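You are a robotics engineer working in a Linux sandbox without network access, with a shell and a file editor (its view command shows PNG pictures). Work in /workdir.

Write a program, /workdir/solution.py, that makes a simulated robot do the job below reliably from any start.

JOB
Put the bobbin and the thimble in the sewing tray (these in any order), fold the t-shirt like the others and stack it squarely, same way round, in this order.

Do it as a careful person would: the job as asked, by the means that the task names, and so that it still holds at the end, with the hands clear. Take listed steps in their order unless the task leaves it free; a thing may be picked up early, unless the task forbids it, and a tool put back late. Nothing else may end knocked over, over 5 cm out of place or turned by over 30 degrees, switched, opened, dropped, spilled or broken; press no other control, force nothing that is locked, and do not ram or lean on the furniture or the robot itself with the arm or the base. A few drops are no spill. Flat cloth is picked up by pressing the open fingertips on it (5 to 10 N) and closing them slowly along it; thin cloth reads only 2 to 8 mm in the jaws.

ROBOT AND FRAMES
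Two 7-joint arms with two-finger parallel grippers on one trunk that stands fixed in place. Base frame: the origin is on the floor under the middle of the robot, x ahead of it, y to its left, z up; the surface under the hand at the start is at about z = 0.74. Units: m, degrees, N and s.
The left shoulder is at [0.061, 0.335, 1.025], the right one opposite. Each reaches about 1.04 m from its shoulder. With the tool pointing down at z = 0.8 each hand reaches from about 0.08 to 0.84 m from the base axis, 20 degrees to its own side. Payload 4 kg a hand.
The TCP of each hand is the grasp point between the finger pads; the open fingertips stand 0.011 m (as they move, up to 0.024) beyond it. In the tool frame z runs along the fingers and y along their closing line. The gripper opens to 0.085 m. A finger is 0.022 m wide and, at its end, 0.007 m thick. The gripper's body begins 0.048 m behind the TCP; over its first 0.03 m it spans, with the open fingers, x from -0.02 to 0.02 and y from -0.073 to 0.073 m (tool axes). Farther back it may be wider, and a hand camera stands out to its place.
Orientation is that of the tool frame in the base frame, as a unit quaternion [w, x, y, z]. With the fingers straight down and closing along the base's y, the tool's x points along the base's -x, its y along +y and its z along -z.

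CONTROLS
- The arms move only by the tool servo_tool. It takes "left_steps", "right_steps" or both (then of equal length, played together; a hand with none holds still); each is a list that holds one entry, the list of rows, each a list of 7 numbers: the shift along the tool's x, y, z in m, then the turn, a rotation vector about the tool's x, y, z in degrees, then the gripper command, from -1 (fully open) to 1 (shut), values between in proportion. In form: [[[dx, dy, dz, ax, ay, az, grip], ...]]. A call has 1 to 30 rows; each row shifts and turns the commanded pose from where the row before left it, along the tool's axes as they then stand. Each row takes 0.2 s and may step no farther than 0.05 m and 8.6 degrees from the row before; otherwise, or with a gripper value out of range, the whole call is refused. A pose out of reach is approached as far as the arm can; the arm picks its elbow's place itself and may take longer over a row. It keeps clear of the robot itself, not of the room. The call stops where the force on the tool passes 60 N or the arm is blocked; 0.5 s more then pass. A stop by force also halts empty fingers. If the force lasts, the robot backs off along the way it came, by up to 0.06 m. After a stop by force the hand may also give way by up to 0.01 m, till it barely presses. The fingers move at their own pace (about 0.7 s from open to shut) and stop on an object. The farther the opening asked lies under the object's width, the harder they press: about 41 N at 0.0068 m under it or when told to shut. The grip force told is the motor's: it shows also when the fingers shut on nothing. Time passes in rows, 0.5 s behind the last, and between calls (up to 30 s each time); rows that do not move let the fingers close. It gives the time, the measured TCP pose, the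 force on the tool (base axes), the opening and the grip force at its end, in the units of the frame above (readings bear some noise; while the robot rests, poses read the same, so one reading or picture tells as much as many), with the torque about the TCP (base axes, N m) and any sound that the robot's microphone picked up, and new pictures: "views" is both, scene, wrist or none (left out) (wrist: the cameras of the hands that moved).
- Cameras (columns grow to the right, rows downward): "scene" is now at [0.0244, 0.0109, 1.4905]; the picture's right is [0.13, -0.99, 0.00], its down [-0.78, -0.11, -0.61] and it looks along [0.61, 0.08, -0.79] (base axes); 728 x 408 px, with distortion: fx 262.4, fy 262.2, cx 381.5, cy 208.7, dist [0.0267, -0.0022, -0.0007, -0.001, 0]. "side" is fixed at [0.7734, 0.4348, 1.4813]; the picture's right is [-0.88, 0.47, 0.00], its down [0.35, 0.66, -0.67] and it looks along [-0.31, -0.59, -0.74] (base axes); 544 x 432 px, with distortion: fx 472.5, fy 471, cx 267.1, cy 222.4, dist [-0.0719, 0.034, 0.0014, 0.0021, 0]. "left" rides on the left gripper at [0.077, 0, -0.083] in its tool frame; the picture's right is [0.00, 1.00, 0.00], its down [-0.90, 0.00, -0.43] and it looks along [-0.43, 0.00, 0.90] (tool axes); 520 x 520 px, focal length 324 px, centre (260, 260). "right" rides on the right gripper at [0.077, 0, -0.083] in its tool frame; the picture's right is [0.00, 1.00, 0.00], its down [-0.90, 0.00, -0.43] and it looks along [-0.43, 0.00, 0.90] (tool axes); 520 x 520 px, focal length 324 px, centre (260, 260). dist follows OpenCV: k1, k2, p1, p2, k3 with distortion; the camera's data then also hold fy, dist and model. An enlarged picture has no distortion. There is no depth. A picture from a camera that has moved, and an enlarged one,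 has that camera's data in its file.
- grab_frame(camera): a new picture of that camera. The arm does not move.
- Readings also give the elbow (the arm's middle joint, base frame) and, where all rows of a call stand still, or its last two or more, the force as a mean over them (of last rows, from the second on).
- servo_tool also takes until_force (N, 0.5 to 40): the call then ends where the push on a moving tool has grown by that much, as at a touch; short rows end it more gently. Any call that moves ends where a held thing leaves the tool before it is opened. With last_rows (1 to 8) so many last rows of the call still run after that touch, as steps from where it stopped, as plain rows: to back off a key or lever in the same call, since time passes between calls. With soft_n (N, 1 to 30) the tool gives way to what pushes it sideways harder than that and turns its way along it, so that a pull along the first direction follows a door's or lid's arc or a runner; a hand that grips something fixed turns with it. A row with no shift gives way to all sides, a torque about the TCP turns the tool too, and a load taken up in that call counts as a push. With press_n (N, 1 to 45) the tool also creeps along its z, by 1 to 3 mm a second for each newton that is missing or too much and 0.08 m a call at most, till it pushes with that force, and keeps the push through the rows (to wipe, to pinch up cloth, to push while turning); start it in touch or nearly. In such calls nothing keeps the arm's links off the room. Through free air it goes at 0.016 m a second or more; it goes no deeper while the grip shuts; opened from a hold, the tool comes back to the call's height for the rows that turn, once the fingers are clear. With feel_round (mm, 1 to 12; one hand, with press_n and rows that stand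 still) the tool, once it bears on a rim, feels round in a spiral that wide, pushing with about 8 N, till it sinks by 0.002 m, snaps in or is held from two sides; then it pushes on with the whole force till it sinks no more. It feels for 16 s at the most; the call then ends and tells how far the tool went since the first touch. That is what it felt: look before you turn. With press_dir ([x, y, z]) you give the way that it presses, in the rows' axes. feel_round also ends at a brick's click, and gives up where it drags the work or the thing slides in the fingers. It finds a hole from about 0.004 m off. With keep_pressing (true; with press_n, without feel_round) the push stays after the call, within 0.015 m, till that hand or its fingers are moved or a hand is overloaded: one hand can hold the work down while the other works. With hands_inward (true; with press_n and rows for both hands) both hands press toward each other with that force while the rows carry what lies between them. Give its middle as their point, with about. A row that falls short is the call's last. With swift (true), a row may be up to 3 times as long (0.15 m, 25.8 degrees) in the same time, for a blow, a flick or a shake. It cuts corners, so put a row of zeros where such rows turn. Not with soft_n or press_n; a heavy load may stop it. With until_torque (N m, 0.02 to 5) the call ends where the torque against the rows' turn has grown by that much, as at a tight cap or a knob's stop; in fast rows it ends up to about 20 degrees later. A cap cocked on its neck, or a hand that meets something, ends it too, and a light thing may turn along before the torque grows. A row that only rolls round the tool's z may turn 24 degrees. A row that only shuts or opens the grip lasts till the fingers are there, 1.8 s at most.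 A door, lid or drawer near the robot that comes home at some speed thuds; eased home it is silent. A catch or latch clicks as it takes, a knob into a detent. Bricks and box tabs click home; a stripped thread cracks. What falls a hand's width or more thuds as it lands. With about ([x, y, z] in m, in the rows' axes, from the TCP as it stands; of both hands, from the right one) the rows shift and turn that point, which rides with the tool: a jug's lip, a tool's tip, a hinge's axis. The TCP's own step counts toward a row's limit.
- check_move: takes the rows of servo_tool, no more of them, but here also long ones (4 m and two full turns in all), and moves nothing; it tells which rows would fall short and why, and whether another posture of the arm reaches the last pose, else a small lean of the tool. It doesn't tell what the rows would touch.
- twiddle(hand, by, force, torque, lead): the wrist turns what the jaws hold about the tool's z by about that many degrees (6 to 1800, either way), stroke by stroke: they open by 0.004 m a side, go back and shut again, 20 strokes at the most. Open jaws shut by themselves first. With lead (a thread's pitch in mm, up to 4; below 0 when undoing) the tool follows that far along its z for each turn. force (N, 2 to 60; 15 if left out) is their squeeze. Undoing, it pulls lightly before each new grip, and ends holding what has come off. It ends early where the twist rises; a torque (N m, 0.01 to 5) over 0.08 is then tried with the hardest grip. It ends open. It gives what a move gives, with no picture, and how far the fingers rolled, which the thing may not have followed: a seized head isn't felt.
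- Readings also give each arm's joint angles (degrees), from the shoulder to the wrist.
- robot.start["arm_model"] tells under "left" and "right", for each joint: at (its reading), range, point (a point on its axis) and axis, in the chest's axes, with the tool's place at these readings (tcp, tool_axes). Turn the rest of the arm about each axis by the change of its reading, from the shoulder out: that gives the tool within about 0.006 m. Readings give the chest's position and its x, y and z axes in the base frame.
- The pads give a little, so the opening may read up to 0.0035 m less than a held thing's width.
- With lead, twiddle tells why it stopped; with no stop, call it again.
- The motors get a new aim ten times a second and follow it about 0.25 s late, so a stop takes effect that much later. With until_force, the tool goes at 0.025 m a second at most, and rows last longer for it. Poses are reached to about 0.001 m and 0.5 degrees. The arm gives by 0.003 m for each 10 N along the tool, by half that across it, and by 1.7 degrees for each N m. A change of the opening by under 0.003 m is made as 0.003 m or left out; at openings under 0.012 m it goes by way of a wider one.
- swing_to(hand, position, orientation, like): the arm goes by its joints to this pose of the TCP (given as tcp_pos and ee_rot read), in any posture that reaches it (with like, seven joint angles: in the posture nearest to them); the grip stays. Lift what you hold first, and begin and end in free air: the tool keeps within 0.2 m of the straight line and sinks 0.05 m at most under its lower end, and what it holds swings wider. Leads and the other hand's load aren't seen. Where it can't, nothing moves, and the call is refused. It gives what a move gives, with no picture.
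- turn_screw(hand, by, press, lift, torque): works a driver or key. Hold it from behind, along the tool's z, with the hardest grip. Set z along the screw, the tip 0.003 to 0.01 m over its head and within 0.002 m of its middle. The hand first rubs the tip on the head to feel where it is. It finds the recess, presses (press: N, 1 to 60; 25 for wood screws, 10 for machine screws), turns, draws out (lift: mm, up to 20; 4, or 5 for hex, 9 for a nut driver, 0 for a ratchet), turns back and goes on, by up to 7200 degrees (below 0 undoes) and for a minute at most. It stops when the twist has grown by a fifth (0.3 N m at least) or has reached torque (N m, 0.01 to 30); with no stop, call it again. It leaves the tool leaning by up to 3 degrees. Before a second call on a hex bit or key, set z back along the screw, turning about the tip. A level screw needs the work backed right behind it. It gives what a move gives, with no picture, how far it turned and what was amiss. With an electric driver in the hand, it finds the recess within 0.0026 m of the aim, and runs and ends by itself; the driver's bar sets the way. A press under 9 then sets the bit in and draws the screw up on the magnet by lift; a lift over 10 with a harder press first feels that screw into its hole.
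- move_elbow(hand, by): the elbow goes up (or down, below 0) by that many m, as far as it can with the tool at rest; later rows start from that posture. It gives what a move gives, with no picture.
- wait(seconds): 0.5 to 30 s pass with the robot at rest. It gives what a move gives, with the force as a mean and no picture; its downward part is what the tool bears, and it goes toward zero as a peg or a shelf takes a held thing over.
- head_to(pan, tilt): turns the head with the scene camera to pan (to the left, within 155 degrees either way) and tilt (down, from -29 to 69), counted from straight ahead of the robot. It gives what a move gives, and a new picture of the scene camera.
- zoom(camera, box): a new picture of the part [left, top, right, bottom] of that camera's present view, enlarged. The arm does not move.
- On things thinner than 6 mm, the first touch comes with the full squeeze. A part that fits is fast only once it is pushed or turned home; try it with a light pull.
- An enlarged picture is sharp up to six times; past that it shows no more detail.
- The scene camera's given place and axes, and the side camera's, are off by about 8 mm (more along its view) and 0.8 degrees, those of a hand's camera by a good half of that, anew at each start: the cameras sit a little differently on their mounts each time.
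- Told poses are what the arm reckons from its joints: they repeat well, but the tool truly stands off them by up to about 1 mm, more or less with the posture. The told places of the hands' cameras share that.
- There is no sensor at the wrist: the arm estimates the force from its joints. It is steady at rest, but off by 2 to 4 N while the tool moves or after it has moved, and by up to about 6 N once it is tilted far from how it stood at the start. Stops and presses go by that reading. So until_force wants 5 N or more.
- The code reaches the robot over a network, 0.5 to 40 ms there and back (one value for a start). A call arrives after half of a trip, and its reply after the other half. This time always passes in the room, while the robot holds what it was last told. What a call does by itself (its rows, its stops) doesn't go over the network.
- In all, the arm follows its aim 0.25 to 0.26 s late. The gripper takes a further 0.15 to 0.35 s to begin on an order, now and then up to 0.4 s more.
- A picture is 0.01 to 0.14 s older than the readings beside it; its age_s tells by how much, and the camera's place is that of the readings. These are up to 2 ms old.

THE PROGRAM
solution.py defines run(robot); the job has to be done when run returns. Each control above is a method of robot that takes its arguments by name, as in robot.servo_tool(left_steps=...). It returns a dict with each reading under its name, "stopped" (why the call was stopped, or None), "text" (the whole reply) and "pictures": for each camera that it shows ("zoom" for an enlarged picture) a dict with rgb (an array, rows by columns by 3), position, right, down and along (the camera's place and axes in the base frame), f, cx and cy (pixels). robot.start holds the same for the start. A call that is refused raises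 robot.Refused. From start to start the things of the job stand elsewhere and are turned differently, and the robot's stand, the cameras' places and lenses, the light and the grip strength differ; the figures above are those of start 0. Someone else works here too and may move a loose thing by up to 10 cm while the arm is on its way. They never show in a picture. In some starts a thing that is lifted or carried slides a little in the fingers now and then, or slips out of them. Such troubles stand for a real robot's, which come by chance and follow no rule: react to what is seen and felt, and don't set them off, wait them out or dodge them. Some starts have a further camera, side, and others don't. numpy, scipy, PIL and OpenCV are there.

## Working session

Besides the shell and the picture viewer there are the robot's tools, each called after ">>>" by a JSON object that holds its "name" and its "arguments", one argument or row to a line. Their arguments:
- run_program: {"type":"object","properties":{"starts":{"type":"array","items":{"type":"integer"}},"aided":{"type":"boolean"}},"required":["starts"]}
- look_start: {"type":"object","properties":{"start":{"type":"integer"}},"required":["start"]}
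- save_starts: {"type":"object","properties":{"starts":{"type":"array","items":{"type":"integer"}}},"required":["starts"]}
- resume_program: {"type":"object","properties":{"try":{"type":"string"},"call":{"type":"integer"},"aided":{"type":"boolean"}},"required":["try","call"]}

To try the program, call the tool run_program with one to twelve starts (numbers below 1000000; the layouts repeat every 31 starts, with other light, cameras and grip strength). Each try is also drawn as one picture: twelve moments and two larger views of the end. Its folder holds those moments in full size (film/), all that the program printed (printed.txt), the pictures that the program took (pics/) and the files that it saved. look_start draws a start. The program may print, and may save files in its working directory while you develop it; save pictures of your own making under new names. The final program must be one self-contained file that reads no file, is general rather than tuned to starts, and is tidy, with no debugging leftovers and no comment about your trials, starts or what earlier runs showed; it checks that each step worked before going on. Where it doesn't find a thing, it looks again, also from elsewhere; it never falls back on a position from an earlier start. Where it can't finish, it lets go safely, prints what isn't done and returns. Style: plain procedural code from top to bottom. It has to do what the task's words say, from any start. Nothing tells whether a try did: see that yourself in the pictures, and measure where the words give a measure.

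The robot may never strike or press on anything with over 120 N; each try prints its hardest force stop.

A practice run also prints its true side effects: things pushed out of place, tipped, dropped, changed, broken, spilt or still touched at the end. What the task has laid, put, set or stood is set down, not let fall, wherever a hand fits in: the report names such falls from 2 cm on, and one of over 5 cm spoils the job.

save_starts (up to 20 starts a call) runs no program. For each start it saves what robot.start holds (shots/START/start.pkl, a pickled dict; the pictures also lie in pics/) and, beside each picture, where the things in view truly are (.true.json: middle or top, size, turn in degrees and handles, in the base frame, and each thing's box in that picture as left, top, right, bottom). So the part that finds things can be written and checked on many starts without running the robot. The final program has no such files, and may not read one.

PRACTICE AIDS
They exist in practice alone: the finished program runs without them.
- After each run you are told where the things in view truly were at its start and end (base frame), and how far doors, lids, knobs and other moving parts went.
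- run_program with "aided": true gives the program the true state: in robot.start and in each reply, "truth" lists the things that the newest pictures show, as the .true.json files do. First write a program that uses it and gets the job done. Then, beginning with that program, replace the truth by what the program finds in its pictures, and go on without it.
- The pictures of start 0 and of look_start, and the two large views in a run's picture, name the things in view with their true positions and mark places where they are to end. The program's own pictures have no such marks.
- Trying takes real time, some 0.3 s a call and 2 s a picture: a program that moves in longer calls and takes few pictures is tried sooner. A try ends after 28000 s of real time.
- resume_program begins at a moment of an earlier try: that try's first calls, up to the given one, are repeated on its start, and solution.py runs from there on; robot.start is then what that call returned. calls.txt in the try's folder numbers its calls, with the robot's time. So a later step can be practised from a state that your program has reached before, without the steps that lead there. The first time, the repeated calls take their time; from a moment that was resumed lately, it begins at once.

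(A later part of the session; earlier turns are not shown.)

```bash
cd /workdir && cat src/b_sight.py src/c_scene.py
```

```text
# ---------------------------------------------------------------- cameras

WOOD = np.array([0.35, 0.24])        # the table's yellow and red tint, to which each camera is balanced


def view_of(reply, camera):
    """A picture with its camera's data, two tints of each pixel and a mask of what the robot leaves in sight."""
    shot = reply["pictures"][camera]
    logs = np.log(cv2.GaussianBlur(shot["rgb"].astype(np.float32), (0, 0), 0.8) + 8)
    tints = np.stack([logs[..., 1] - logs[..., 2], logs[..., 0] - logs[..., 1]], -1)
    view = {"camera": camera, "rgb": shot["rgb"], "position": np.array(shot["position"], float),
            "axes": np.array([shot["right"], shot["down"], shot["along"]], float).T,
            "lens": np.array([[shot["f"], 0, shot["cx"]], [0, shot.get("fy", shot["f"]), shot["cy"]], [0, 0, 1]], float),
            "dist": np.array(shot.get("dist", np.zeros(5)), float), "bright": logs[..., 1].copy()}
    clear = np.ones(logs.shape[:2], np.uint8)
    if camera in HANDS:
        clear[305:, :150] = clear[305:, 360:] = clear[475:] = 0
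    for hand in set(HANDS) - {camera}:
        joints = np.array(reply[hand + "_joint angles"], float)
        middles = np.vstack([balls(hand, joints), chain(hand, joints)[0][:2]])
        depths = (middles - view["position"]) @ view["axes"][:, 2]
        for pixel, depth, radius in zip(project(view, middles), depths, np.r_[np.maximum(RADII, 0.04), 0.06, 0.06]):
            if depth > 0.08:
                cv2.circle(clear, tuple(int(p) for p in pixel), int(shot["f"] * (radius + 0.012) / depth), 0, -1)
    woody = tints[(clear > 0) & (abs(tints - WOOD) < [0.24, 0.2]).all(-1) & (tints.sum(-1) > 0.33)]
    casts = state["casts"].setdefault(camera, [])
    if len(woody) > 5000:
        casts.append(np.median(woody, 0) - WOOD)
    yellow, red = np.moveaxis(tints - (np.median(casts, 0) if casts else 0), -1, 0).astype(np.float32)
    warmth, bright = yellow + red, view["bright"]
    around = cv2.medianBlur((np.clip(warmth, 0, 1) * 255).astype(np.uint8), 41) / 255
    grey = warmth < np.where(around > 0.1, np.minimum(0.6 * around, 0.36), 0.36)
    glare = (logs[..., 0] > np.log(250)) & (logs[..., 2] < np.log(240)) & (yellow > 0.08) & (yellow < 0.57) & ~grey
    wood = glare | (abs(yellow - WOOD[0]) < 0.22) & (abs(red - WOOD[1]) < 0.17) & (warmth > 0.33)
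    cloth = ndimage.binary_dilation(yellow > 0.72, iterations=5, mask=yellow > 0.58).astype(np.uint8)
    cloth = ndimage.binary_fill_holes(cv2.morphologyEx(cloth, cv2.MORPH_CLOSE, np.ones((7, 7))))
    lit = bright > np.median(bright[wood | cloth]) - 0.62
    kinds = {"cloth": cloth, "blue": (yellow < -0.35) & (red < 0), "pink": (red - yellow > 0.36) & (red > 0.2),
             "metal": grey & lit & (yellow > -0.2) & (red < 0.22), "bare": wood & lit}
    low = (kinds["bare"] | cloth).astype(np.uint8)
    kinds["low"] = cv2.erode(cv2.morphologyEx(low, cv2.MORPH_CLOSE, np.ones((4, 4))), np.ones((7, 7)))
    for name, layer in {"yellow": yellow, "red": red, "bright": bright, **kinds}.items():
        view[name] = np.where(clear > 0, layer, np.nan).astype(np.float32)
    return view


def placement(view, mount=None):
    """The camera's place and axes, put right by what is known of its mount."""
    mount = state["mount"].get(view["camera"], np.zeros(6)) if mount is None else mount
    return view["position"] + view["axes"] @ mount[:3], view["axes"] @ turn(mount[3:])


def project(view, points):
    position, axes = placement(view)
    local = (np.asarray(points, float) - position) @ axes
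    x, y = np.moveaxis(np.clip(local[..., :2] / np.maximum(local[..., 2:], 1e-3), -2.5, 2.5), -1, 0)
    k1, k2, p1, p2, k3 = view["dist"]
    r = x * x + y * y
    bent = np.stack([x * k + 2 * p1 * x * y + p2 * (r + 2 * x * x), y * k + p1 * (r + 2 * y * y) + 2 * p2 * x * y], -1)
    return bent * np.diag(view["lens"])[:2] + view["lens"][:2, 2]


def sight_lines(view, pixels):
    """Unit directions through the pixels, in the camera's own axes."""
    flat = cv2.undistortPoints(np.asarray(pixels, float).reshape(-1, 1, 2), view["lens"], view["dist"])[:, 0]
    lines = np.c_[flat, np.ones(len(flat))]
    return lines / norm(lines)[:, None]


def on_level(view, pixels, height):
    """Where the sight lines through the pixels meet the level that far above the table."""
    position, axes = placement(view)
    lines = sight_lines(view, pixels) @ axes.T
    return (position + lines * ((TABLE_Z + height - position[2]) / np.minimum(lines[:, 2], -1e-3))[:, None])[:, :2]


def sample(view, layer, points):
    """One layer of the view at the pixels that show these points (rows, columns, 3); NaN where none does."""
    pixels = project(view, points).astype(np.float32)
    return cv2.remap(view[layer], pixels[..., 0], pixels[..., 1], cv2.INTER_LINEAR, borderValue=np.nan)


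def behind(view, points, height, level):
    """Where the view's sight lines through the points at that height meet the other level."""
    eye = placement(view)[0]
    return eye[:2] + (points - eye[:2]) * (eye[2] - TABLE_Z - level) / (eye[2] - TABLE_Z - height)


def agreed(views, kind, points, unseen=0.0):
    """How far all the views that show each point agree that it is of this kind, from 0 to 1."""
    return np.nan_to_num(np.fmin.reduce([sample(view, kind, points) for view in views]), nan=unseen)


def grid_round(centre, half, cell):
    steps = np.arange(-half, half + cell / 2, cell)
    return np.asarray(centre)[:2] + np.stack(np.meshgrid(steps, steps, indexing="ij"), -1)


def viewpoint(target, distance, yaw, slant):
    """The spot from which a hand's camera has the target in the part of its picture that the fingers leave free.
    The line of sight slants as a lean does."""
    lean = slant - 11 * heading(yaw)
    sight = np.array([-0.077, 0, 0.083 + TIP]) - distance * np.array([-0.19, 0, 0.98])
    return np.array([*(at_height(target, 0.0) + tool_axes(yaw, lean) @ sight), yaw, *lean])


def look(robot, target, distance, yaw=None, slant=(0.0, 0.0), hand=None):
    """A list with a hand's picture of the target, as nearly as asked as is safe, or an empty one. The picture's
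    columns run along the yaw."""
    hand = hand or state["eye"]
    other = HANDS[1 - HANDS.index(hand)]
    middle = middle_yaw(hand, target)
    yaws = [middle, middle + 60] if yaw is None else [middle + wrap(yaw - middle, 180), middle + wrap(yaw - middle + 90, 180) * 0.5]
    options = []
    for yaw, size, way in [(yaws[0], 0, 0)] + list(itertools.product(yaws, (8, 16, 26, 38), range(0, 360, 45))):
        where = viewpoint(target, distance, yaw, np.asarray(slant) + size * heading(middle + 180 + way))
        joints = {hand: elbow_up(hand, where), other: state["rest"][other][1]}
        margin = safety({hand: where[None, None]}, joints)[0].min()
        options.append((size + 14 * (yaw != yaws[0]) + 10 * max(1.5 - margin, 0) + UNSAFE * (margin < 0), where, joints[hand]))
        if options[-1][0] == size < 20:
            break
    cost, where, joints = min(options, key=lambda option: option[0])
    if cost >= UNSAFE:
        return []
    travel(robot, {hand: (where, joints)})
    return [view_of(hold_still(robot, {hand: 0.085}, views="wrist"), hand)]


def calibrate(views):
    """Finds how the cameras truly sit on their mounts, so that the sight lines to the same marks meet."""
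    sift, marks = cv2.SIFT_create(1500, contrastThreshold=0.012), []
    for view in views:
        grey = cv2.cvtColor(view["rgb"], cv2.COLOR_RGB2GRAY)
        points, looks = sift.detectAndCompute(cv2.GaussianBlur(grey, (0, 0), 0.7), np.isfinite(view["bright"]).astype(np.uint8))
        marks.append((sight_lines(view, np.array([p.pt for p in points]) - 0.25), looks))
    pairs = []
    for i in range(len(views)):
        for j in range(i):
            found = cv2.BFMatcher().knnMatch(marks[i][1], marks[j][1], k=2)
            a, b = np.array([(m.queryIdx, m.trainIdx) for m, n in found if m.distance < 0.8 * n.distance] + [(0, 0)]).T
            pairs.append([views[i], marks[i][0][a], views[j], marks[j][0][b]])
    cameras = sorted({view["camera"] for view in views})
    doubt = np.array([0.005] * 3 + [0.008] * 3)

    def meeting(mounts, one, a, two, b):
        mounts = dict(zip(cameras, mounts.reshape(-1, 6) * doubt))
        (p, first), (q, second) = placement(one, mounts[one["camera"]]), placement(two, mounts[two["camera"]])
        a, b = a @ first.T, b @ second.T
        across = np.cross(a, b)
        size = np.maximum(norm(across), 1e-6)
        return across @ (q - p) / size, p[2] + a[:, 2] * (np.cross(q - p, b) * across).sum(1) / size ** 2 - TABLE_Z

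    mounts = np.zeros(6 * len(cameras))
    for limit in (0.02, 0.005, 0.002):
        kept = []
        for one, a, two, b in pairs:
            gap, height = meeting(mounts, one, a, two, b)
            good = (abs(gap) < limit) & (height > -0.005 - limit) & (height < 0.12)
            kept.append((one, a[good], two, b[good]))
        mounts = least_squares(lambda m: np.concatenate([meeting(m, *pair)[0] * 4 / limit for pair in kept] + [m]),
                               mounts, loss="soft_l1").x
    state["mount"].update(zip(cameras, mounts.reshape(-1, 6) * doubt))


# ---------------------------------------------------------------- the table and what is on it

TRAY_HEIGHT = 0.028
PILE_HEIGHT = 0.04


def find_table(views):
    """Finds the table's direction, the walls that stand at its edges and its front edge."""
    grid = grid_round(state["middle"], 0.85, 0.004)
    points = at_height(grid, 0.0)
    edges, outward, warmths = [], [], []
    for view in views:
        warmth = np.clip(sample(view, "yellow", points) + sample(view, "red", points), 0.1, 0.62)
        slope = np.nan_to_num(-np.stack(np.gradient(cv2.GaussianBlur(warmth, (0, 0), 1.5)), -1))
        edge = (norm(slope) > 0.04) & (norm(grid - view["position"][:2]) < 2.2 * (view["position"][2] - TABLE_Z))
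        edge &= norm(slope) > 0.85 * ndimage.maximum_filter(norm(slope), 3)
        edges.append(grid[edge])
        outward.append(bearing(slope[edge]))
        warmths.append(warmth)
    edges, outward = np.vstack(edges), np.concatenate(outward)
    warm = cv2.erode(np.nan_to_num(np.fmin.reduce(warmths)), np.ones((7, 7))) > 0.48
    wood = max(blobs(warm & (norm(grid - state["middle"]) < 0.5), grid), key=len)[::5]

    def wall_toward(angle):
        """The longest straight border between wood and grey with no wood beyond it: its length and its offset."""
        offsets = edges[abs(wrap(outward - angle)) < 15] @ heading(angle)
        offsets = offsets[offsets > np.percentile(wood @ heading(angle), 98) - 0.01]
        if len(offsets) < 20:
            return 0, 0.0
        counts = np.exp(-((offsets[::5, None] - offsets) / 0.007) ** 2).sum(1)
        return counts.max(), np.median(offsets[abs(offsets - offsets[::5][counts.argmax()]) < 0.01])

    fits = []
    for angle in state["table"][0] + np.arange(-4, 4, 0.2) if state["walls"] else bearing(state["middle"]) + np.arange(-50, 50, 0.5):
        back, side = (*wall_toward(angle), angle), max((*wall_toward(angle + more), angle + more) for more in (-90, 90))
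        fits.append((np.sqrt(back[0]) + np.sqrt(side[0]), back, side))
    angle = max(fits)[1][2]
    walls = [(-heading(toward), -offset) for length, offset, toward in max(fits)[1:] if length > 25]
    for normal, offset in state["walls"]:
        if not any(abs(normal @ found[0]) > 0.9 for found in walls):
            walls.append((normal, offset + 0.025))
    state["walls"] = sorted(walls, key=lambda wall: wall[0] @ heading(angle))
    if not walls or state["walls"][0][0] @ heading(angle) > -0.9:
        raise GiveUp("the table's far edge is not to be seen")

    depths = -state["walls"][0][1] - np.arange(0.4, 0.9, 0.002)
    across = state["middle"] @ heading(angle + 90) + np.arange(-0.5, 0.5, 0.005)
    strip = depths[:, None, None] * heading(angle) + across[:, None] * heading(angle + 90)
    steps = []
    for view in views:
        colour = np.stack([sample(view, layer, at_height(strip, 0.0)) for layer in ("bright", "yellow", "red")], -1)
        step = np.minimum(norm((np.roll(colour, 3, 0) - np.roll(colour, -3, 0)) * [1, 2, 2]), 0.25)
        steps.append(step * np.roll(sample(view, "bare", at_height(strip, 0.0)), 4, 0))
    steps = np.where(on_table(strip, None) > 0, steps, np.nan)
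    score = np.nansum(steps, (0, 2)) / (np.isfinite(steps).sum((0, 2)) + 40)
    state["table"] = angle, depths[5:-5][score[5:-5].argmax()]


def blobs(mask, grid):
    """The pieces of a mask over a grid, each as its points."""
    labels, count = ndimage.label(mask)
    return [grid[box][labels[box] == i + 1] for i, box in enumerate(ndimage.find_objects(labels))]


def find_work(views):
    """The middle of the cloth on the table, roughly."""
    grid = grid_round((0.6, 0.0), 0.9, 0.005)
    cloth = cv2.erode(agreed(views, "cloth", at_height(grid, 0.02)), np.ones((7, 7))) > 0.5
    pieces = [piece for piece in blobs(cloth, grid) if len(piece) > 120]
    return np.vstack(pieces).mean(0) if pieces else None


def on_table(points, front=0.0):
    """How far inside the walls the points lie and, unless front is None, inside the front edge moved out by that."""
    gaps = [points @ normal - offset for normal, offset in state["walls"]]
    if front is not None:
        gaps.append(points @ heading(state["table"][0]) - state["table"][1] + front)
    return np.min(gaps, 0)


# A "box" is a rectangle on the table: its middle, the direction of its length, and its length and width.

def box_gap(points, box):
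    """How far the points lie outside the box; below 0 inside it."""
    centre, angle, size = box
    beyond = abs((points - centre) @ np.array([heading(angle), heading(angle + 90)]).T) - np.asarray(size) / 2
    return norm(np.maximum(beyond, 0)) + np.minimum(beyond.max(-1), 0)


def find_tray(views, near, within):
    """The box of the tray's rim, or None."""
    grid = grid_round(near, within, 0.002)
    blue = ndimage.binary_closing(agreed(views, "blue", at_height(grid, TRAY_HEIGHT)) > 0.5, iterations=2)
    pieces = [piece for piece in blobs(ndimage.binary_fill_holes(blue), grid) if 2000 < len(piece) < 5000]
    if not pieces:
        return None
    centre, size, angle = cv2.minAreaRect(min(pieces, key=lambda piece: norm(piece.mean(0) - near)).astype(np.float32))
    return np.array(centre), angle + 90 * (size[1] > size[0]), np.sort(size)[::-1]


def find_pile(views, near, within):
    """The box of the top shirt of the pile, lengthwise toward its collar, or None."""
    grid = grid_round(near, within, 0.002)
    prints = [piece.mean(0) for piece in blobs(agreed(views, "pink", at_height(grid, PILE_HEIGHT - 0.004)) > 0.5, grid) if len(piece) > 220]
    round_it = 0.05 * heading(np.arange(0, 360, 5.0))[None]
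    prints = [place for place in prints if agreed(views, "cloth", at_height(place + round_it, PILE_HEIGHT - 0.004)).mean() > 0.8]
    if not prints:
        return None
    centre = flower = min(prints, key=lambda place: norm(place - near))
    out, across = np.arange(0.06, 0.125, 0.001), np.arange(-0.06, 0.061, 0.003)

    def border(angle):
        """How sharply the cloth ends in that direction, and where."""
        strip = centre + out[:, None, None] * heading(angle) + across[:, None] * heading(angle + 90)
        share = agreed(views, "cloth", at_height(strip, PILE_HEIGHT - 0.01)).mean(1)
        drop = -np.gradient(ndimage.gaussian_filter1d(share, 2.0))
        return drop.max(), out[drop.argmax()]

    for _ in range(2):
        borders = np.array([border(angle) for angle in range(360)]).reshape(4, 90, 2)
        angle = int(ndimage.gaussian_filter1d(borders[..., 0].sum(0), 2.0, mode="wrap").argmax())
        reaches = borders[:, angle, 1]
        centre = centre + reaches @ heading(angle + np.arange(0, 360, 90)) / 2
    sizes = reaches + np.roll(reaches, 2)

    # The collar's seams show as fine lines on one side of the print.
    seams = np.zeros(4)
    for side, view in itertools.product(range(4), views):
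        ring = flower + np.arange(0.039, 0.06, 0.001)[:, None, None] * heading(angle + 90 * side + np.arange(-25, 25, 1.0))
        shade = cv2.GaussianBlur(sample(view, "bright", at_height(ring, PILE_HEIGHT - 0.004)), (0, 0), 4, sigmaY=1)
        seams[side] += np.nan_to_num(abs(np.diff(shade, 2, axis=0)).mean(), nan=0.002)
    side = int(seams.argmax())
    trace("pile", centre, angle + 90 * side, sizes, seams * 1000 / len(views), flower - centre)  #D
    return centre, wrap(angle + 90.0 * side), np.array([sizes[side], sizes[side - 1]])


def map_clutter(views):
    """Maps what else stands on the table: a thing can only be where no picture shows the table through it."""
    cell = 0.01
    grid = grid_round(state["middle"], 0.8, cell)
    solid, heights = (on_table(grid) > 0.025) & (box_gap(grid, state["tray"]) > 0.02) & (box_gap(grid, state["pile"]) > 0.02), np.zeros(grid.shape[:2])
    for level in np.arange(0.0, 0.32, cell):
        solid &= np.nan_to_num(np.fmax.reduce([sample(view, "low", at_height(grid, level)) for view in views])) < 0.5
        if level == 0:
            labels = ndimage.label(ndimage.binary_dilation(solid))[0]
            solid &= np.bincount(labels[solid], minlength=labels.max() + 1)[labels] > 30
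        heights[solid] = level + cell
    state["heights"] = grid, heights
    mark_obstacles()


def mark_obstacles():
    """Turns the clutter, the tray and the pile into distances for the arms to keep."""
    grid, heights = state["heights"]
    cell = grid[1, 0, 0] - grid[0, 0, 0]
    heights = np.maximum.reduce([heights, TRAY_HEIGHT * (box_gap(grid, state["tray"]) < 0), PILE_HEIGHT * (box_gap(grid, state["pile"]) < 0)])
    empty = np.arange(0.0, 0.6, cell) >= heights[..., None]
    distances = ndimage.distance_transform_edt(empty) - ndimage.distance_transform_edt(~empty) - np.where(empty, 0.3, -0.7)
    state["clutter"] = at_height(grid[0, 0], 0.0), cell, distances * cell
    state["floor"] = ndimage.distance_transform_edt(state["heights"][1] == 0) * cell - cell / 2


def clutter_gap(points):
    """How far the points on the table lie from the clutter."""
    corner, cell, _ = state["clutter"]
    return ndimage.map_coordinates(state["floor"], np.moveaxis((points - corner[:2]) / cell, -1, 0), order=1, mode="nearest")


def choose_rests():
    """Gives each hand a place to wait, near the robot and away from the work."""
    state["rest"] = {}
    for hand, side in zip(HANDS, (1, -1)):
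        options = []
        for outward, height in itertools.product((20, 5, -10, -25, -40), (0.28, 0.34)):
            place = shoulder(hand) + 0.34 * heading(state["table"][0] + side * outward)
            where = spot(place, height, middle_yaw(hand, place))
            joints = elbow_up(hand, where)
            options.append((min(safety({hand: where[None, None]}, {hand: joints})[0].min(), 1.5), where, joints))
        state["rest"][hand] = max(options, key=lambda option: option[0])[1:]


def survey(robot):
    """Looks the table over with all cameras. Finds its edges, the tray, the pile and the clutter; gives the views."""
    views = [view_of(robot.start, camera) for camera in ("scene",) + HANDS]
    for pan in (0, -35, 35, -70, 70, None):
        state["middle"] = find_work(views)
        if state["middle"] is not None:
            break
        if pan is None:
            raise GiveUp("no shirts are to be seen")
        views.append(view_of(note(robot.head_to(pan=pan, tilt=50)), "scene"))
    find_table(views)
    choose_rests()
    middle, (angle, front) = state["middle"], state["table"]
    state["eye"] = eye = min(HANDS, key=lambda hand: norm(middle - shoulder(hand)))
    other = HANDS[1 - HANDS.index(eye)]
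    ahead = heading(angle)
    roomy = max((heading(angle + 90), heading(angle - 90)), key=lambda way: on_table(middle + 0.5 * way))
    edge = middle - ahead * (middle @ ahead - front)
    far, views = [view for view in views if view["camera"] == "scene"], []
    for hand, depth, aside, distance, turned, slant in (
            (other, 0.2, 0.38, 0.42, 0, 0), (other, 0.52, 0.38, 0.44, 0, 20), (other, 0.27, 0.25, 0.38, 75, 0),
            (eye, 0.17, 0.0, 0.42, 0, 0), (eye, 0.52, 0.0, 0.44, 0, 20), (eye, 0.25, 0.17, 0.4, 80, 0), (eye, 0.28, -0.05, 0.34, -60, 5)):
        views += look(robot, edge + depth * ahead + aside * roomy, distance, angle + turned, slant * ahead, hand)
        if aside == 0 and depth < 0.2:
            far.append(view_of(robot.grab_frame(camera="scene") | {k: state["now"][k] for k in ("left_joint angles", "right_joint angles")}, "scene"))
    calibrate(views)
    find_table(views)
    state["doubt"] = 0.005
    state["tray"], state["pile"] = find_tray(views, middle, 0.7), find_pile(views, middle, 0.4)
    for name, finder in (("tray", find_tray), ("pile", find_pile)):
        rough = state[name] or finder(far, middle, 0.7)
        if rough and not state[name]:
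            state[name] = finder(look(robot, rough[0], 0.35) or far, rough[0], 0.2)
        if not state[name]:
            raise GiveUp("the %s is not to be found" % name)
    map_clutter(views + far)
    choose_rests()
    trace_survey(views + far)  #D
    return views
```

```bash
cd /workdir && cat src/d_parts.py src/e_shirt.py
```

```text
# ---------------------------------------------------------------- the bobbin and the thimble

# Each part's kind of pixel, the level at which its patch lies, its radius, and the fingertips' height for the grip.
PARTS = {"bobbin": ("pink", 0.026, 0.015, 0.009), "thimble": ("metal", 0.02, 0.01, 0.005)}


def find_part(views, name, near, within):
    """Where the part stands, or None."""
    kind, level, radius, _ = PARTS[name]
    cell = 0.001 if within < 0.2 else 0.002
    grid = grid_round(near, within, cell)
    off = norm(grid_round((0, 0), 0.03, cell))
    disc, ring = (off < 0.8 * radius).astype(np.float32), ((off > radius + 0.008) & (off < radius + 0.015)).astype(np.float32)
    scores, patches = [], []
    for view in views:
        patch = sample(view, kind, at_height(grid, level))
        patch[on_table(behind(view, grid, level, 0.0)) < (0.002 if kind == "metal" else -0.03)] = np.nan
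        seen = cv2.filter2D(np.isfinite(patch).astype(np.float32), -1, disc / disc.sum()) > 0.8
        patches.append(np.nan_to_num(patch))
        score = cv2.filter2D(patches[-1], -1, disc / disc.sum()) - 2 * cv2.filter2D(patches[-1], -1, ring / ring.sum())
        scores.append(np.where(seen, score, np.nan))
    score = np.nansum(scores, 0) / (np.isfinite(scores).sum(0) + 0.3)
    score[(on_table(grid, 0.03) < 0.03) | (clutter_gap(grid) < 0.03) | (box_gap(grid, state["pile"]) < 0)] = 0
    score -= 0.3 * np.maximum(norm(grid - state["middle"]) - 0.4, 0)
    trace("part", name, score.max(), grid[np.unravel_index(score.argmax(), score.shape)])  #D
    if score.max() < 0.2:
        return None
    place = grid[np.unravel_index(score.argmax(), score.shape)]
    for _ in range(3):
        weights = np.sum(patches, 0) * (norm(grid - place) < radius + 0.009)
        place = np.average(grid.reshape(-1, 2), 0, weights.ravel())
    return place


def search_part(robot, name, near):
    """Looks for the part at the given place and then all round it. Gives its place, or None, and the last views."""
    depth, length = heading(state["table"][0]), heading(state["table"][0] + 90)
    for aside, distance in ((0 * depth, 0.3), (-0.12 * depth, 0.42), (0.2 * length, 0.42), (-0.2 * length, 0.42), (0.2 * depth, 0.42)):
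        hand = min(HANDS, key=lambda h: norm(near + aside - shoulder(h)))
        views = look(robot, near + aside, distance, hand=hand)
        place = find_part(views, name, near + aside, 0.19 if distance < 0.4 else 0.35) if views else None
        if place is not None:
            break
    return place, views


def awkwardness(views, name, place):
    """For each yaw in steps of 15 degrees, how much is in the open fingers' way or points a corner at them."""
    kind, level, radius, _ = PARTS[name]
    yaws = np.arange(0, 180, 15)
    out = np.arange(radius + 0.012, 0.055, 0.003)
    feet = np.array([(a, b) for a in np.r_[out, -out] for b in np.arange(-0.014, 0.015, 0.004)])
    points = place + feet[:, :1] * heading(yaws + 90)[:, None] + feet[:, 1:] * heading(yaws)[:, None]
    busy = sum(agreed(views, other, at_height(points, 0.015)) for other in ("cloth", "blue", "pink", "metal"))
    corners = place + (radius + 0.002) * heading(yaws[:, None] + np.add.outer([0, 90, 180, 270], [-14, -7, 0, 7, 14]).ravel())
    return dict(zip(yaws, 30 * busy.mean(1) + 30 * agreed(views, kind, at_height(corners, level - 0.006)).mean(1) ** 2))


def plan_part(name, place, slot, views):
    """A way that takes the part at its place and sets it down at the slot in the tray."""
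    low = PARTS[name][3]
    costs, routes = awkwardness(views, name, place), []
    across = state["tray"][1]
    for hand in sorted(HANDS, key=lambda h: max(norm(place - shoulder(h)), norm(slot - shoulder(h)))):
        options = []
        for yaw in sorted(costs, key=lambda y: costs[y] + abs(wrap(y - middle_yaw(hand, place), 180)) / 90)[:2]:
            end = yaw + wrap(across - yaw, 180)
            upright = (8, 8, 3)
            options.append((costs[yaw], [
                key(place, 0.14, yaw, FIRM), key(place, 0.06, yaw, upright), key(place, low, yaw, upright),
                key(place, low + 0.04, yaw, upright), key(slot, low + 0.04, end, upright),
                key(slot, low + 0.002, end, upright), key(slot, 0.13, end, FIRM)]))
        routes.append(plan({hand: options}))
        if routes[-1][0] < 6:
            break
    return min(routes, key=lambda route: route[0])


def pick_and_place(robot, name, place, slot, views):
    """One try at putting the part into the tray. Gives where to look for the part next."""
    radius = PARTS[name][2]
    spots = set_out(robot, plan_part(name, place, slot, views))
    (hand, way), = spots.items()
    state["grip"][hand] = grip_for(0.085)
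    for _ in range(3):
        glide(robot, {hand: way[1:2]}, views="wrist")
        seen = find_part([view_of(state["now"], hand)], name, place, 0.04) if hand in state["now"]["pictures"] else None
        trace("hover", name, hand, place, seen)  #D
        if seen is None or norm(seen - place) > 0.02:
            glide(robot, {hand: way[:1]})
            return place
        shift, place = seen - place, seen
        way[:4, :2] += shift
        if norm(shift) < 0.005:
            break
    hold_still(robot, {hand: 2 * radius + 0.026})
    if not glide(robot, {hand: way[1:3]}, 0.02):
        hold_still(robot, {hand: 0})
    held = 1.4 * radius < opening(hand) < 2 * radius + 0.012
    trace("grip", name, opening(hand), held)  #D
    if held and not glide(robot, {hand: way[3:5]}, 0.03) and opening(hand) > radius:
        glide(robot, {hand: way[5:6]}, 0.005, until_force=6)
        trace("set", here(hand), state["now"]["stopped"])  #D
    place = here(hand)[:2]
    hold_still(robot, {hand: 2 * radius + 0.016})
    glide(robot, {hand: [raised(here(hand), 0.11)]})
    return place


def put_parts_in_tray(robot, survey_views):
    """Puts both parts into the tray and sees that they are there. Gives the names of those that are not."""
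    places = {name: find_part(survey_views, name, state["middle"], 0.6) for name in PARTS}
    left_out = []
    for name in PARTS:
        place, views = places[name], survey_views
        if place is None:
            place, views = search_part(robot, name, (state["middle"] + state["tray"][0]) / 2)
        for _ in range(8):
            if place is None or box_gap(place, state["tray"]) < -0.008:
                break
            centre, angle, size = state["tray"]
            slots = [centre + side * size[0] * 0.21 * heading(angle) for side in (1, -1)]
            inside = [p for other, p in places.items() if other != name and p is not None and box_gap(p, state["tray"]) < 0]
            slot = max(slots, key=lambda s: norm(s - inside[0]) if inside else -norm(s - place))
            place, views = search_part(robot, name, pick_and_place(robot, name, place, slot, views))
        places[name] = place
        if place is None or box_gap(place, state["tray"]) > -0.008:
            left_out.append(name)
    return left_out


# ---------------------------------------------------------------- seeing the shirt

# The flat shirt's outline in shirt coordinates: across from its middle line, and up from its hem.
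HALF_SHIRT = np.array([(0.119, 0), (0.119, 0.205), (0.153, 0.187), (0.2, 0.243), (0.118, 0.295), (0.046, 0.32), (0.02, 0.31)])
SHIRT = np.vstack([HALF_SHIRT, HALF_SHIRT[::-1] * [-1, 1]])
HEM_CORNER, SLEEVE_TIP = HALF_SHIRT[0], HALF_SHIRT[3]
SHIRT_MIDDLE = np.array([0, 0.16])

# A "lie" tells how the shirt lies: where the middle of its hem is, and the direction of its collar.


def placed(points, origin, angle):
    """Shirt coordinates on the table."""
    points = np.asarray(points, float)
    return origin + points[..., :1] * heading(angle - 90) + points[..., 1:2] * heading(angle)


def unplaced(points, origin, angle):
    return (points - origin) @ np.array([heading(angle - 90), heading(angle)]).T


def along_edges(polygon, gap=0.003):
    ends = np.roll(polygon, -1, 0)
    return np.vstack([between(a, b, max(int(norm(b - a) / gap), 1)) for a, b in zip(polygon, ends)])


def shirt_outline(views, near, level, on_pile=False):
    """The outline of the largest piece of cloth near that place, anticlockwise in steps of 1 mm, or None."""
    grid = grid_round(near, 0.33, 0.001)
    cloth = agreed(views, "cloth", at_height(grid, level)) > 0.5 if views else np.zeros(grid.shape[:2], bool)
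    cloth &= on_table(grid, 0.05) > 0
    if not on_pile:
        hidden = True
        for view in views:
            gaps = [box_gap(behind(view, grid, level, height), state["pile"]) for height in (0.005, PILE_HEIGHT)]
            hidden &= (np.minimum(*gaps) < 0.006) | np.isnan(sample(view, "cloth", at_height(grid, level)))
        cloth &= ~hidden
    cloth = cv2.morphologyEx(cloth.astype(np.uint8), cv2.MORPH_OPEN, np.ones((4, 4) if on_pile else (5, 5)))
    outlines = [o for o in cv2.findContours(cloth, cv2.RETR_EXTERNAL, cv2.CHAIN_APPROX_NONE)[0] if cv2.contourArea(o) > 5000]
    if not outlines:
        return None
    columns, rows = max(outlines, key=cv2.contourArea)[:, 0].T
    points = ndimage.gaussian_filter1d(grid[rows, columns], 1.2, axis=0, mode="wrap")
    if cv2.contourArea(points.astype(np.float32), oriented=True) < 0:
        points = points[::-1]
    run = np.r_[0, np.cumsum(norm(np.diff(points, axis=0)))]
    return np.stack([np.interp(np.arange(0, run[-1], 0.001), run, values) for values in points.T], -1)


def see_shirt(robot, near, angle, distance, level, on_pile=False):
    """Looks at the shirt from both sides of that direction, and from elsewhere if need be. Gives outline and views."""
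    for wider in (0.0, 0.1, 0.2):
        views = []
        for side in (-1, 1):
            way = side * heading(angle + 450 * wider)
            views += look(robot, near + (0.03 + wider) * way, distance, angle, -12 * way)
        outline = shirt_outline(views, near, level, on_pile)
        if outline is not None:
            return outline, views
    raise GiveUp("the shirt is not to be seen")


def fit_shape(shape, outline, lie=None):
    """Lays the shape's points on the outline, from the given lie or else from all round. Gives the lie and how far
    each point is from the outline."""
    tree, fits = cKDTree(outline), []
    starts = [lie] if lie else [(outline.mean(0) - placed(shape.mean(0), 0, a), a) for a in np.arange(0.0, 360.0, 30.0)]
    for origin, angle in starts:
        for _ in range(40):
            points = placed(shape, origin, angle)
            misses, nearest = tree.query(points)
            weights = 1 / (1 + (misses / (2 * np.median(misses) + 0.001)) ** 2)
            a, b = np.average(points, 0, weights), np.average(outline[nearest], 0, weights)
            p, q = points - a, outline[nearest] - b
            change = np.degrees(np.arctan2(weights @ (p[:, 0] * q[:, 1] - p[:, 1] * q[:, 0]), weights @ (p * q).sum(1)))
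            origin, angle = placed(origin - a, b, change + 90), angle + change
        fits.append((misses.mean() + cKDTree(points).query(outline[::3])[0].mean(), (origin, wrap(angle)), misses))
    return min(fits, key=lambda fit: fit[0])[1:]


def corners_of(outline, span=18):
    """The outline's outward corners, sharpest first: how far it turns there, its tip and its two edges' directions."""
    back, ahead = np.roll(outline, span, 0) - outline, np.roll(outline, -span, 0) - outline
    turns = wrap(bearing(ahead) - bearing(-back))
    peaks = np.nonzero((turns == ndimage.maximum_filter1d(turns, 2 * span, mode="wrap")) & (turns > 35))[0]
    corners = []
    for i in peaks[np.argsort(-turns[peaks])]:
        edges = [bearing(outline[(i + way * (span + 4)) % len(outline)] - outline[(i + way * 4) % len(outline)]) for way in (-1, 1)]
        corners.append((turns[i], outline[i], edges))
    return corners


# A "bite" is a place to pinch an edge: the middle between the open fingers, the direction out of the cloth, and the
# opening. The outer finger comes down just beside the cloth.

def bite_at(outline, point, outward, width, deeper=0.0):
    local = unplaced(outline, point, outward)
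    near = (abs(local[:, 0]) < 0.005) & (abs(local[:, 1]) < 0.035)
    edge = local[near, 1][np.argsort(abs(local[near, 1]))[:10]].mean() if near.any() else 0.0
    return point + (edge + 0.003 - deeper - width / 2) * heading(outward), outward, width


def corner_bites(outline, corner, width, inset, deeper=0.0):
    """The bites on the two edges of a corner."""
    _, tip, edges = corner
    return [bite_at(outline, tip + inset * heading(edge), edge + way, width, deeper) for edge, way in zip(edges, (90, -90))]


def crowding(bite):
    """A cost for a bite whose outer finger comes down close to the tray or the pile."""
    place, outward, width = bite
    finger = place + (width / 2 + 0.005) * heading(outward) + np.outer([-0.011, 0.011], heading(outward + 90))
    return 1500 * max(0.015 - min(box_gap(finger, state[name]).min() for name in ("tray", "pile")), 0)


def seen_closer(views, outline, corner):
    """The outline and the corner as the camera nearest to that corner shows them."""
    view = min(views, key=lambda view: norm(view["position"][:2] - corner[1]))
    own = shirt_outline([view], outline.mean(0), 0.003)
    same = [other for other in corners_of(own) if norm(other[1] - corner[1]) < 0.012] if own is not None else []
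    return (own, same[0]) if same else (outline, corner)


# ---------------------------------------------------------------- holding cloth

HOLDING = 0.00135            # the least opening of fingers that have cloth between them


def pinch(robot, hand, where, bite, force=7):
    """Presses the open fingers on the cloth and shuts them; after a miss, again a little farther in."""
    _, outward, width = bite
    for attempt in range(3):
        if attempt:
            width, where = width + 0.005, where - np.r_[0.005 * heading(outward), 0, 0, 0, 0]
            hold_still(robot, {hand: width})
            glide(robot, {hand: [raised(here(hand), 0.015), raised(where, 0.015), where]}, 0.02)
        hold_still(robot, {hand: width}, 2, press_n=force + 2 * attempt)
        hold_still(robot, {hand: 0}, press_n=force + 2 * attempt)
        trace("pinch", hand, here(hand), opening(hand), state["now"][hand + "_grip_force"])  #D
        if opening(hand) >= HOLDING:
            return True
    return False


def taking_keys(bite, first, away, height):
    """The four keys by which one of two hands comes to its bite: the first hand pinches at key 1, the second at
    key 3, and each keeps off in the direction away meanwhile."""
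    place, outward, _ = bite
    yaw, aside = outward + 90, place + 0.05 * away
    if first:
        return [key(place, 0.11, yaw, LOOSE), key(place, height, yaw, PINCH),
                key(place, height + 0.006, yaw, LOOSE), key(place, height + 0.006, yaw, LOOSE)]
    return [key(aside, 0.14, yaw, FREE), key(aside, 0.12, yaw, FREE), key(place, 0.06, yaw, LOOSE), key(place, height, yaw, PINCH)]


def take_cloth(robot, route, bites, force=7, slide=0.0):
    """Sets out on a route that begins with the taking keys, and pinches. Gives its spots, or None after a miss."""
    spots = set_out(robot, route)
    for hand in spots:
        state["grip"][hand] = grip_for(bites[hand][route[3][hand]][2])
    for hand, (first, last) in zip(spots, ((1, 2), (2, 4))):
        where = spots[hand][last - 1]
        lean = norm(where[4:])
        where[:3] += np.r_[0.007 * where[4:] / max(lean, 15), 0.011 * np.sin(np.radians(lean))]
        bite = bites[hand][route[3][hand]]
        beside = np.r_[slide * heading(bite[1]), 0, 0, 0, 0]
        coming = np.array([raised(beside, 0.03), raised(beside, 0.002 if slide else 0.01)])
        legs = {h: np.insert(way, -1, way[-1] + coming * (h == hand), 0) for h, way in stretch_of(spots, first, last).items()}
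        if glide(robot, legs) or not pinch(robot, hand, where, bite, force):
            let_go(robot, spots)
            return None
    return spots


def carry(robot, goals, step=0.03):
    """Moves hands that hold cloth; tells whether all still do at the end."""
    stopped = glide(robot, goals, step)
    trace("carry", stopped, [opening(hand) for hand in goals])  #D
    return not stopped and all(opening(hand) > HOLDING / 2 for hand in goals)


def let_go(robot, hands, onward=None, width=0.02):
    """Opens the fingers a little and leaves by the given spots, or else straight up."""
    hold_still(robot, {hand: width for hand in hands})
    glide(robot, onward or {hand: [raised(here(hand), max(TABLE_Z + 0.1 - here(hand)[2], 0.02))] for hand in hands}, 0.025)
    hold_still(robot, {hand: 0.06 for hand in hands})


def leaving_keys(last, comb=None):
    """Back along the fingers or else low along the level vector comb, to lay the pinched edge down; then up."""
    back = drawn_back(last, 0.025) if comb is None else raised(last, T("combup", 0.01)) + np.r_[comb, np.zeros(7)]
    return [back, np.r_[back[:2], back[2] + 0.11, back[3:6], FREE]]


# ---------------------------------------------------------------- laying the shirt flat

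GRIPS = np.array([(-0.187, 0.238), (-0.108, 0.011)])      # where a sleeve and the hem below it are held
HANG = 0.385                 # height of the hands from which the shirt just reaches the table


def choose_lies():
    """Lies that have room for the flat shirt within good reach, the best first."""
    angle = state["table"][0]
    centres = grid_round(state["middle"], 0.45, 0.01).reshape(-1, 2)
    centres = centres[on_table(centres) > 0.15]
    rim, fits = along_edges(SHIRT, 0.015) - SHIRT_MIDDLE, []
    rim = np.vstack([rim, 0.6 * rim[::4], 0.2 * rim[::16]])
    for a in angle + np.arange(55.0, 136.0, 5.0):
        points = placed(rim, centres[:, None], a)
        room = free_room(points).min(1)
        start = placed(GRIPS - SHIRT_MIDDLE, centres[:, None], a) + (HANG + 0.04) * heading(a - 90 + T("phi", 10))
        swept = np.minimum.reduce([on_table(start, None) - 0.04, clutter_gap(start) - 0.05, box_gap(start, state["pile"])]).min(1)
        far = [norm(placed(point - SHIRT_MIDDLE, centres, a) - shoulder(hand)) for hand, point in zip(HANDS, (SLEEVE_TIP, HEM_CORNER))]
        cost = 150 * np.maximum(0.015 - room, 0) + 40 * np.maximum(0.03 - room, 0) + 300 * np.maximum(-room, 0) - 60 * np.minimum(swept, 0)
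        cost += sum((np.maximum(reach - 0.7, 0) / 0.15) ** 2 for reach in far) + ((a - angle - 100) / 50) ** 2
        best = cost.argmin()
        fits.append((cost[best], centres[best] - 0.16 * heading(a), a, room[best], swept[best]))
    fits.sort(key=lambda fit: fit[0])
    trace("lies", fits[0])  #D
    return [fit[1:3] for fit in fits[:4]]


def lay_flat(robot, corners, lie):
    """Takes the shirt by two corners {hand: (outline, corner)}, lets it hang out and lays it down toward the robot."""
    tips = np.array([corners[hand][1][1] for hand in HANDS])
    line, middle = bearing(tips[0] - tips[1]), tips.mean(0)
    ends = placed(GRIPS, *lie)
    turned = wrap(bearing(ends[0] - ends[1]) - line)
    far = heading(lie[1] - 90 + T("phi", 10))
    lower = (ends @ far - (ends @ far).min()) * T("tilt", 1.0)
    drag = T("drag", 0.05)
    options, bites = {}, {}
    for i, (hand, side) in enumerate(zip(HANDS, (1, -1))):
        bites[hand] = sorted(corner_bites(*corners[hand], T("w0", 0.02), T("in0", 0.011), T("deep0", 0.0015)), key=lambda bite: abs(wrap(bite[1] - line, 180)))[:1]
        keys = taking_keys(bites[hand][0], i == 0, side * heading(line), 0.004)
        yaw, top = keys[0][3], HANG - lower[i]
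        keys[1][4:6] = T("lean0", 0) * heading(bites[hand][0][1] - 90) * (i == 0)
        apart = side * norm(ends[0] - ends[1]) / 2
        keys += [key(middle + 0.95 * apart * heading(line + turned / 2) - 0.04 * far, 0.19, yaw + turned / 2, LOOSE),
                 key(middle + ends[i] - ends.mean(0), top + 0.03, yaw + turned, FREE),
                 key(ends[i] + (top + drag) * far, top + 0.02, yaw + turned, FREE),
                 key(ends[i] + (top + drag * 0.6) * far, top, yaw + turned, FREE)]
        keys += [key(ends[i] + (max(h - lower[i], 0) + drag * 0.6 * h / HANG) * far, 0.008 + max(h - lower[i], 0), yaw + turned, give)
                 for h, give in ((0.2, LOOSE), (max(lower.max(), 0.03), LOOSE), (0, FIRM))]
        options[hand] = [(0, keys + leaving_keys(keys[-1]))]
    route = plan(options)
    trace_route("lay", route)  #D
    if route[0] >= UNSAFE:
        return False
    spots = take_cloth(robot, route, bites, 7, T("slide", 0.014))
    if spots is None:
        return True
    if carry(robot, stretch_of(spots, 4, 7), 0.04):
        hold_still(robot, {hand: 0 for hand in HANDS}, 3)
        if carry(robot, stretch_of(spots, 7, 11), 0.026):
            let_go(robot, HANDS, stretch_of(spots, 11))
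            return True
    glide(robot, stretch_of(spots, 10, 11), 0.03)
    let_go(robot, HANDS)
    return True


def spread_shirt(robot):
    """Gets the shirt to lie flat on its front. Gives its lie and outline."""
    lies = choose_lies()
    near = state["heap"]
    outline, views = see_shirt(robot, near, state["table"][0] + 90, 0.3, 0.003)
    for attempt in range(4):
        corners = corners_of(outline)
        pairs = [(a, b) for a, b in itertools.permutations(corners[:5], 2)
                 if (a[1] - b[1]) @ heading(state["table"][0] + 90) > 0 and norm(a[1] - b[1]) > 0.12]
        if not pairs:
            raise GiveUp("the shirt shows no corners to take it by")
        pair = max(pairs, key=lambda pair: pair[0][0] + pair[1][0] - 300 * (pair[0][1] + pair[1][1]) @ heading(state["table"][0]))
        trace_top("heap", views, outline, [c[1] for c in pair], [c[0] for c in corners])  #D
        for lie in lies:
            if lay_flat(robot, {hand: seen_closer(views, outline, corner) for hand, corner in zip(HANDS, pair)}, lie):
                break
        else:
            raise GiveUp("the shirt is out of the arms' safe reach")
        outline, views = see_shirt(robot, placed(SHIRT_MIDDLE, *lie), lie[1], 0.42, 0.003)
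        lie, misses = fit_shape(along_edges(SHIRT), outline)
        trace_top("flat", views, outline, placed(along_edges(SHIRT), *lie), (lie, misses.mean(), misses.max()))  #D
        if misses.mean() < 0.012:
            return lie, outline
        raise GiveUp("not flat")  #D
    raise GiveUp("the shirt would not lie flat")
```

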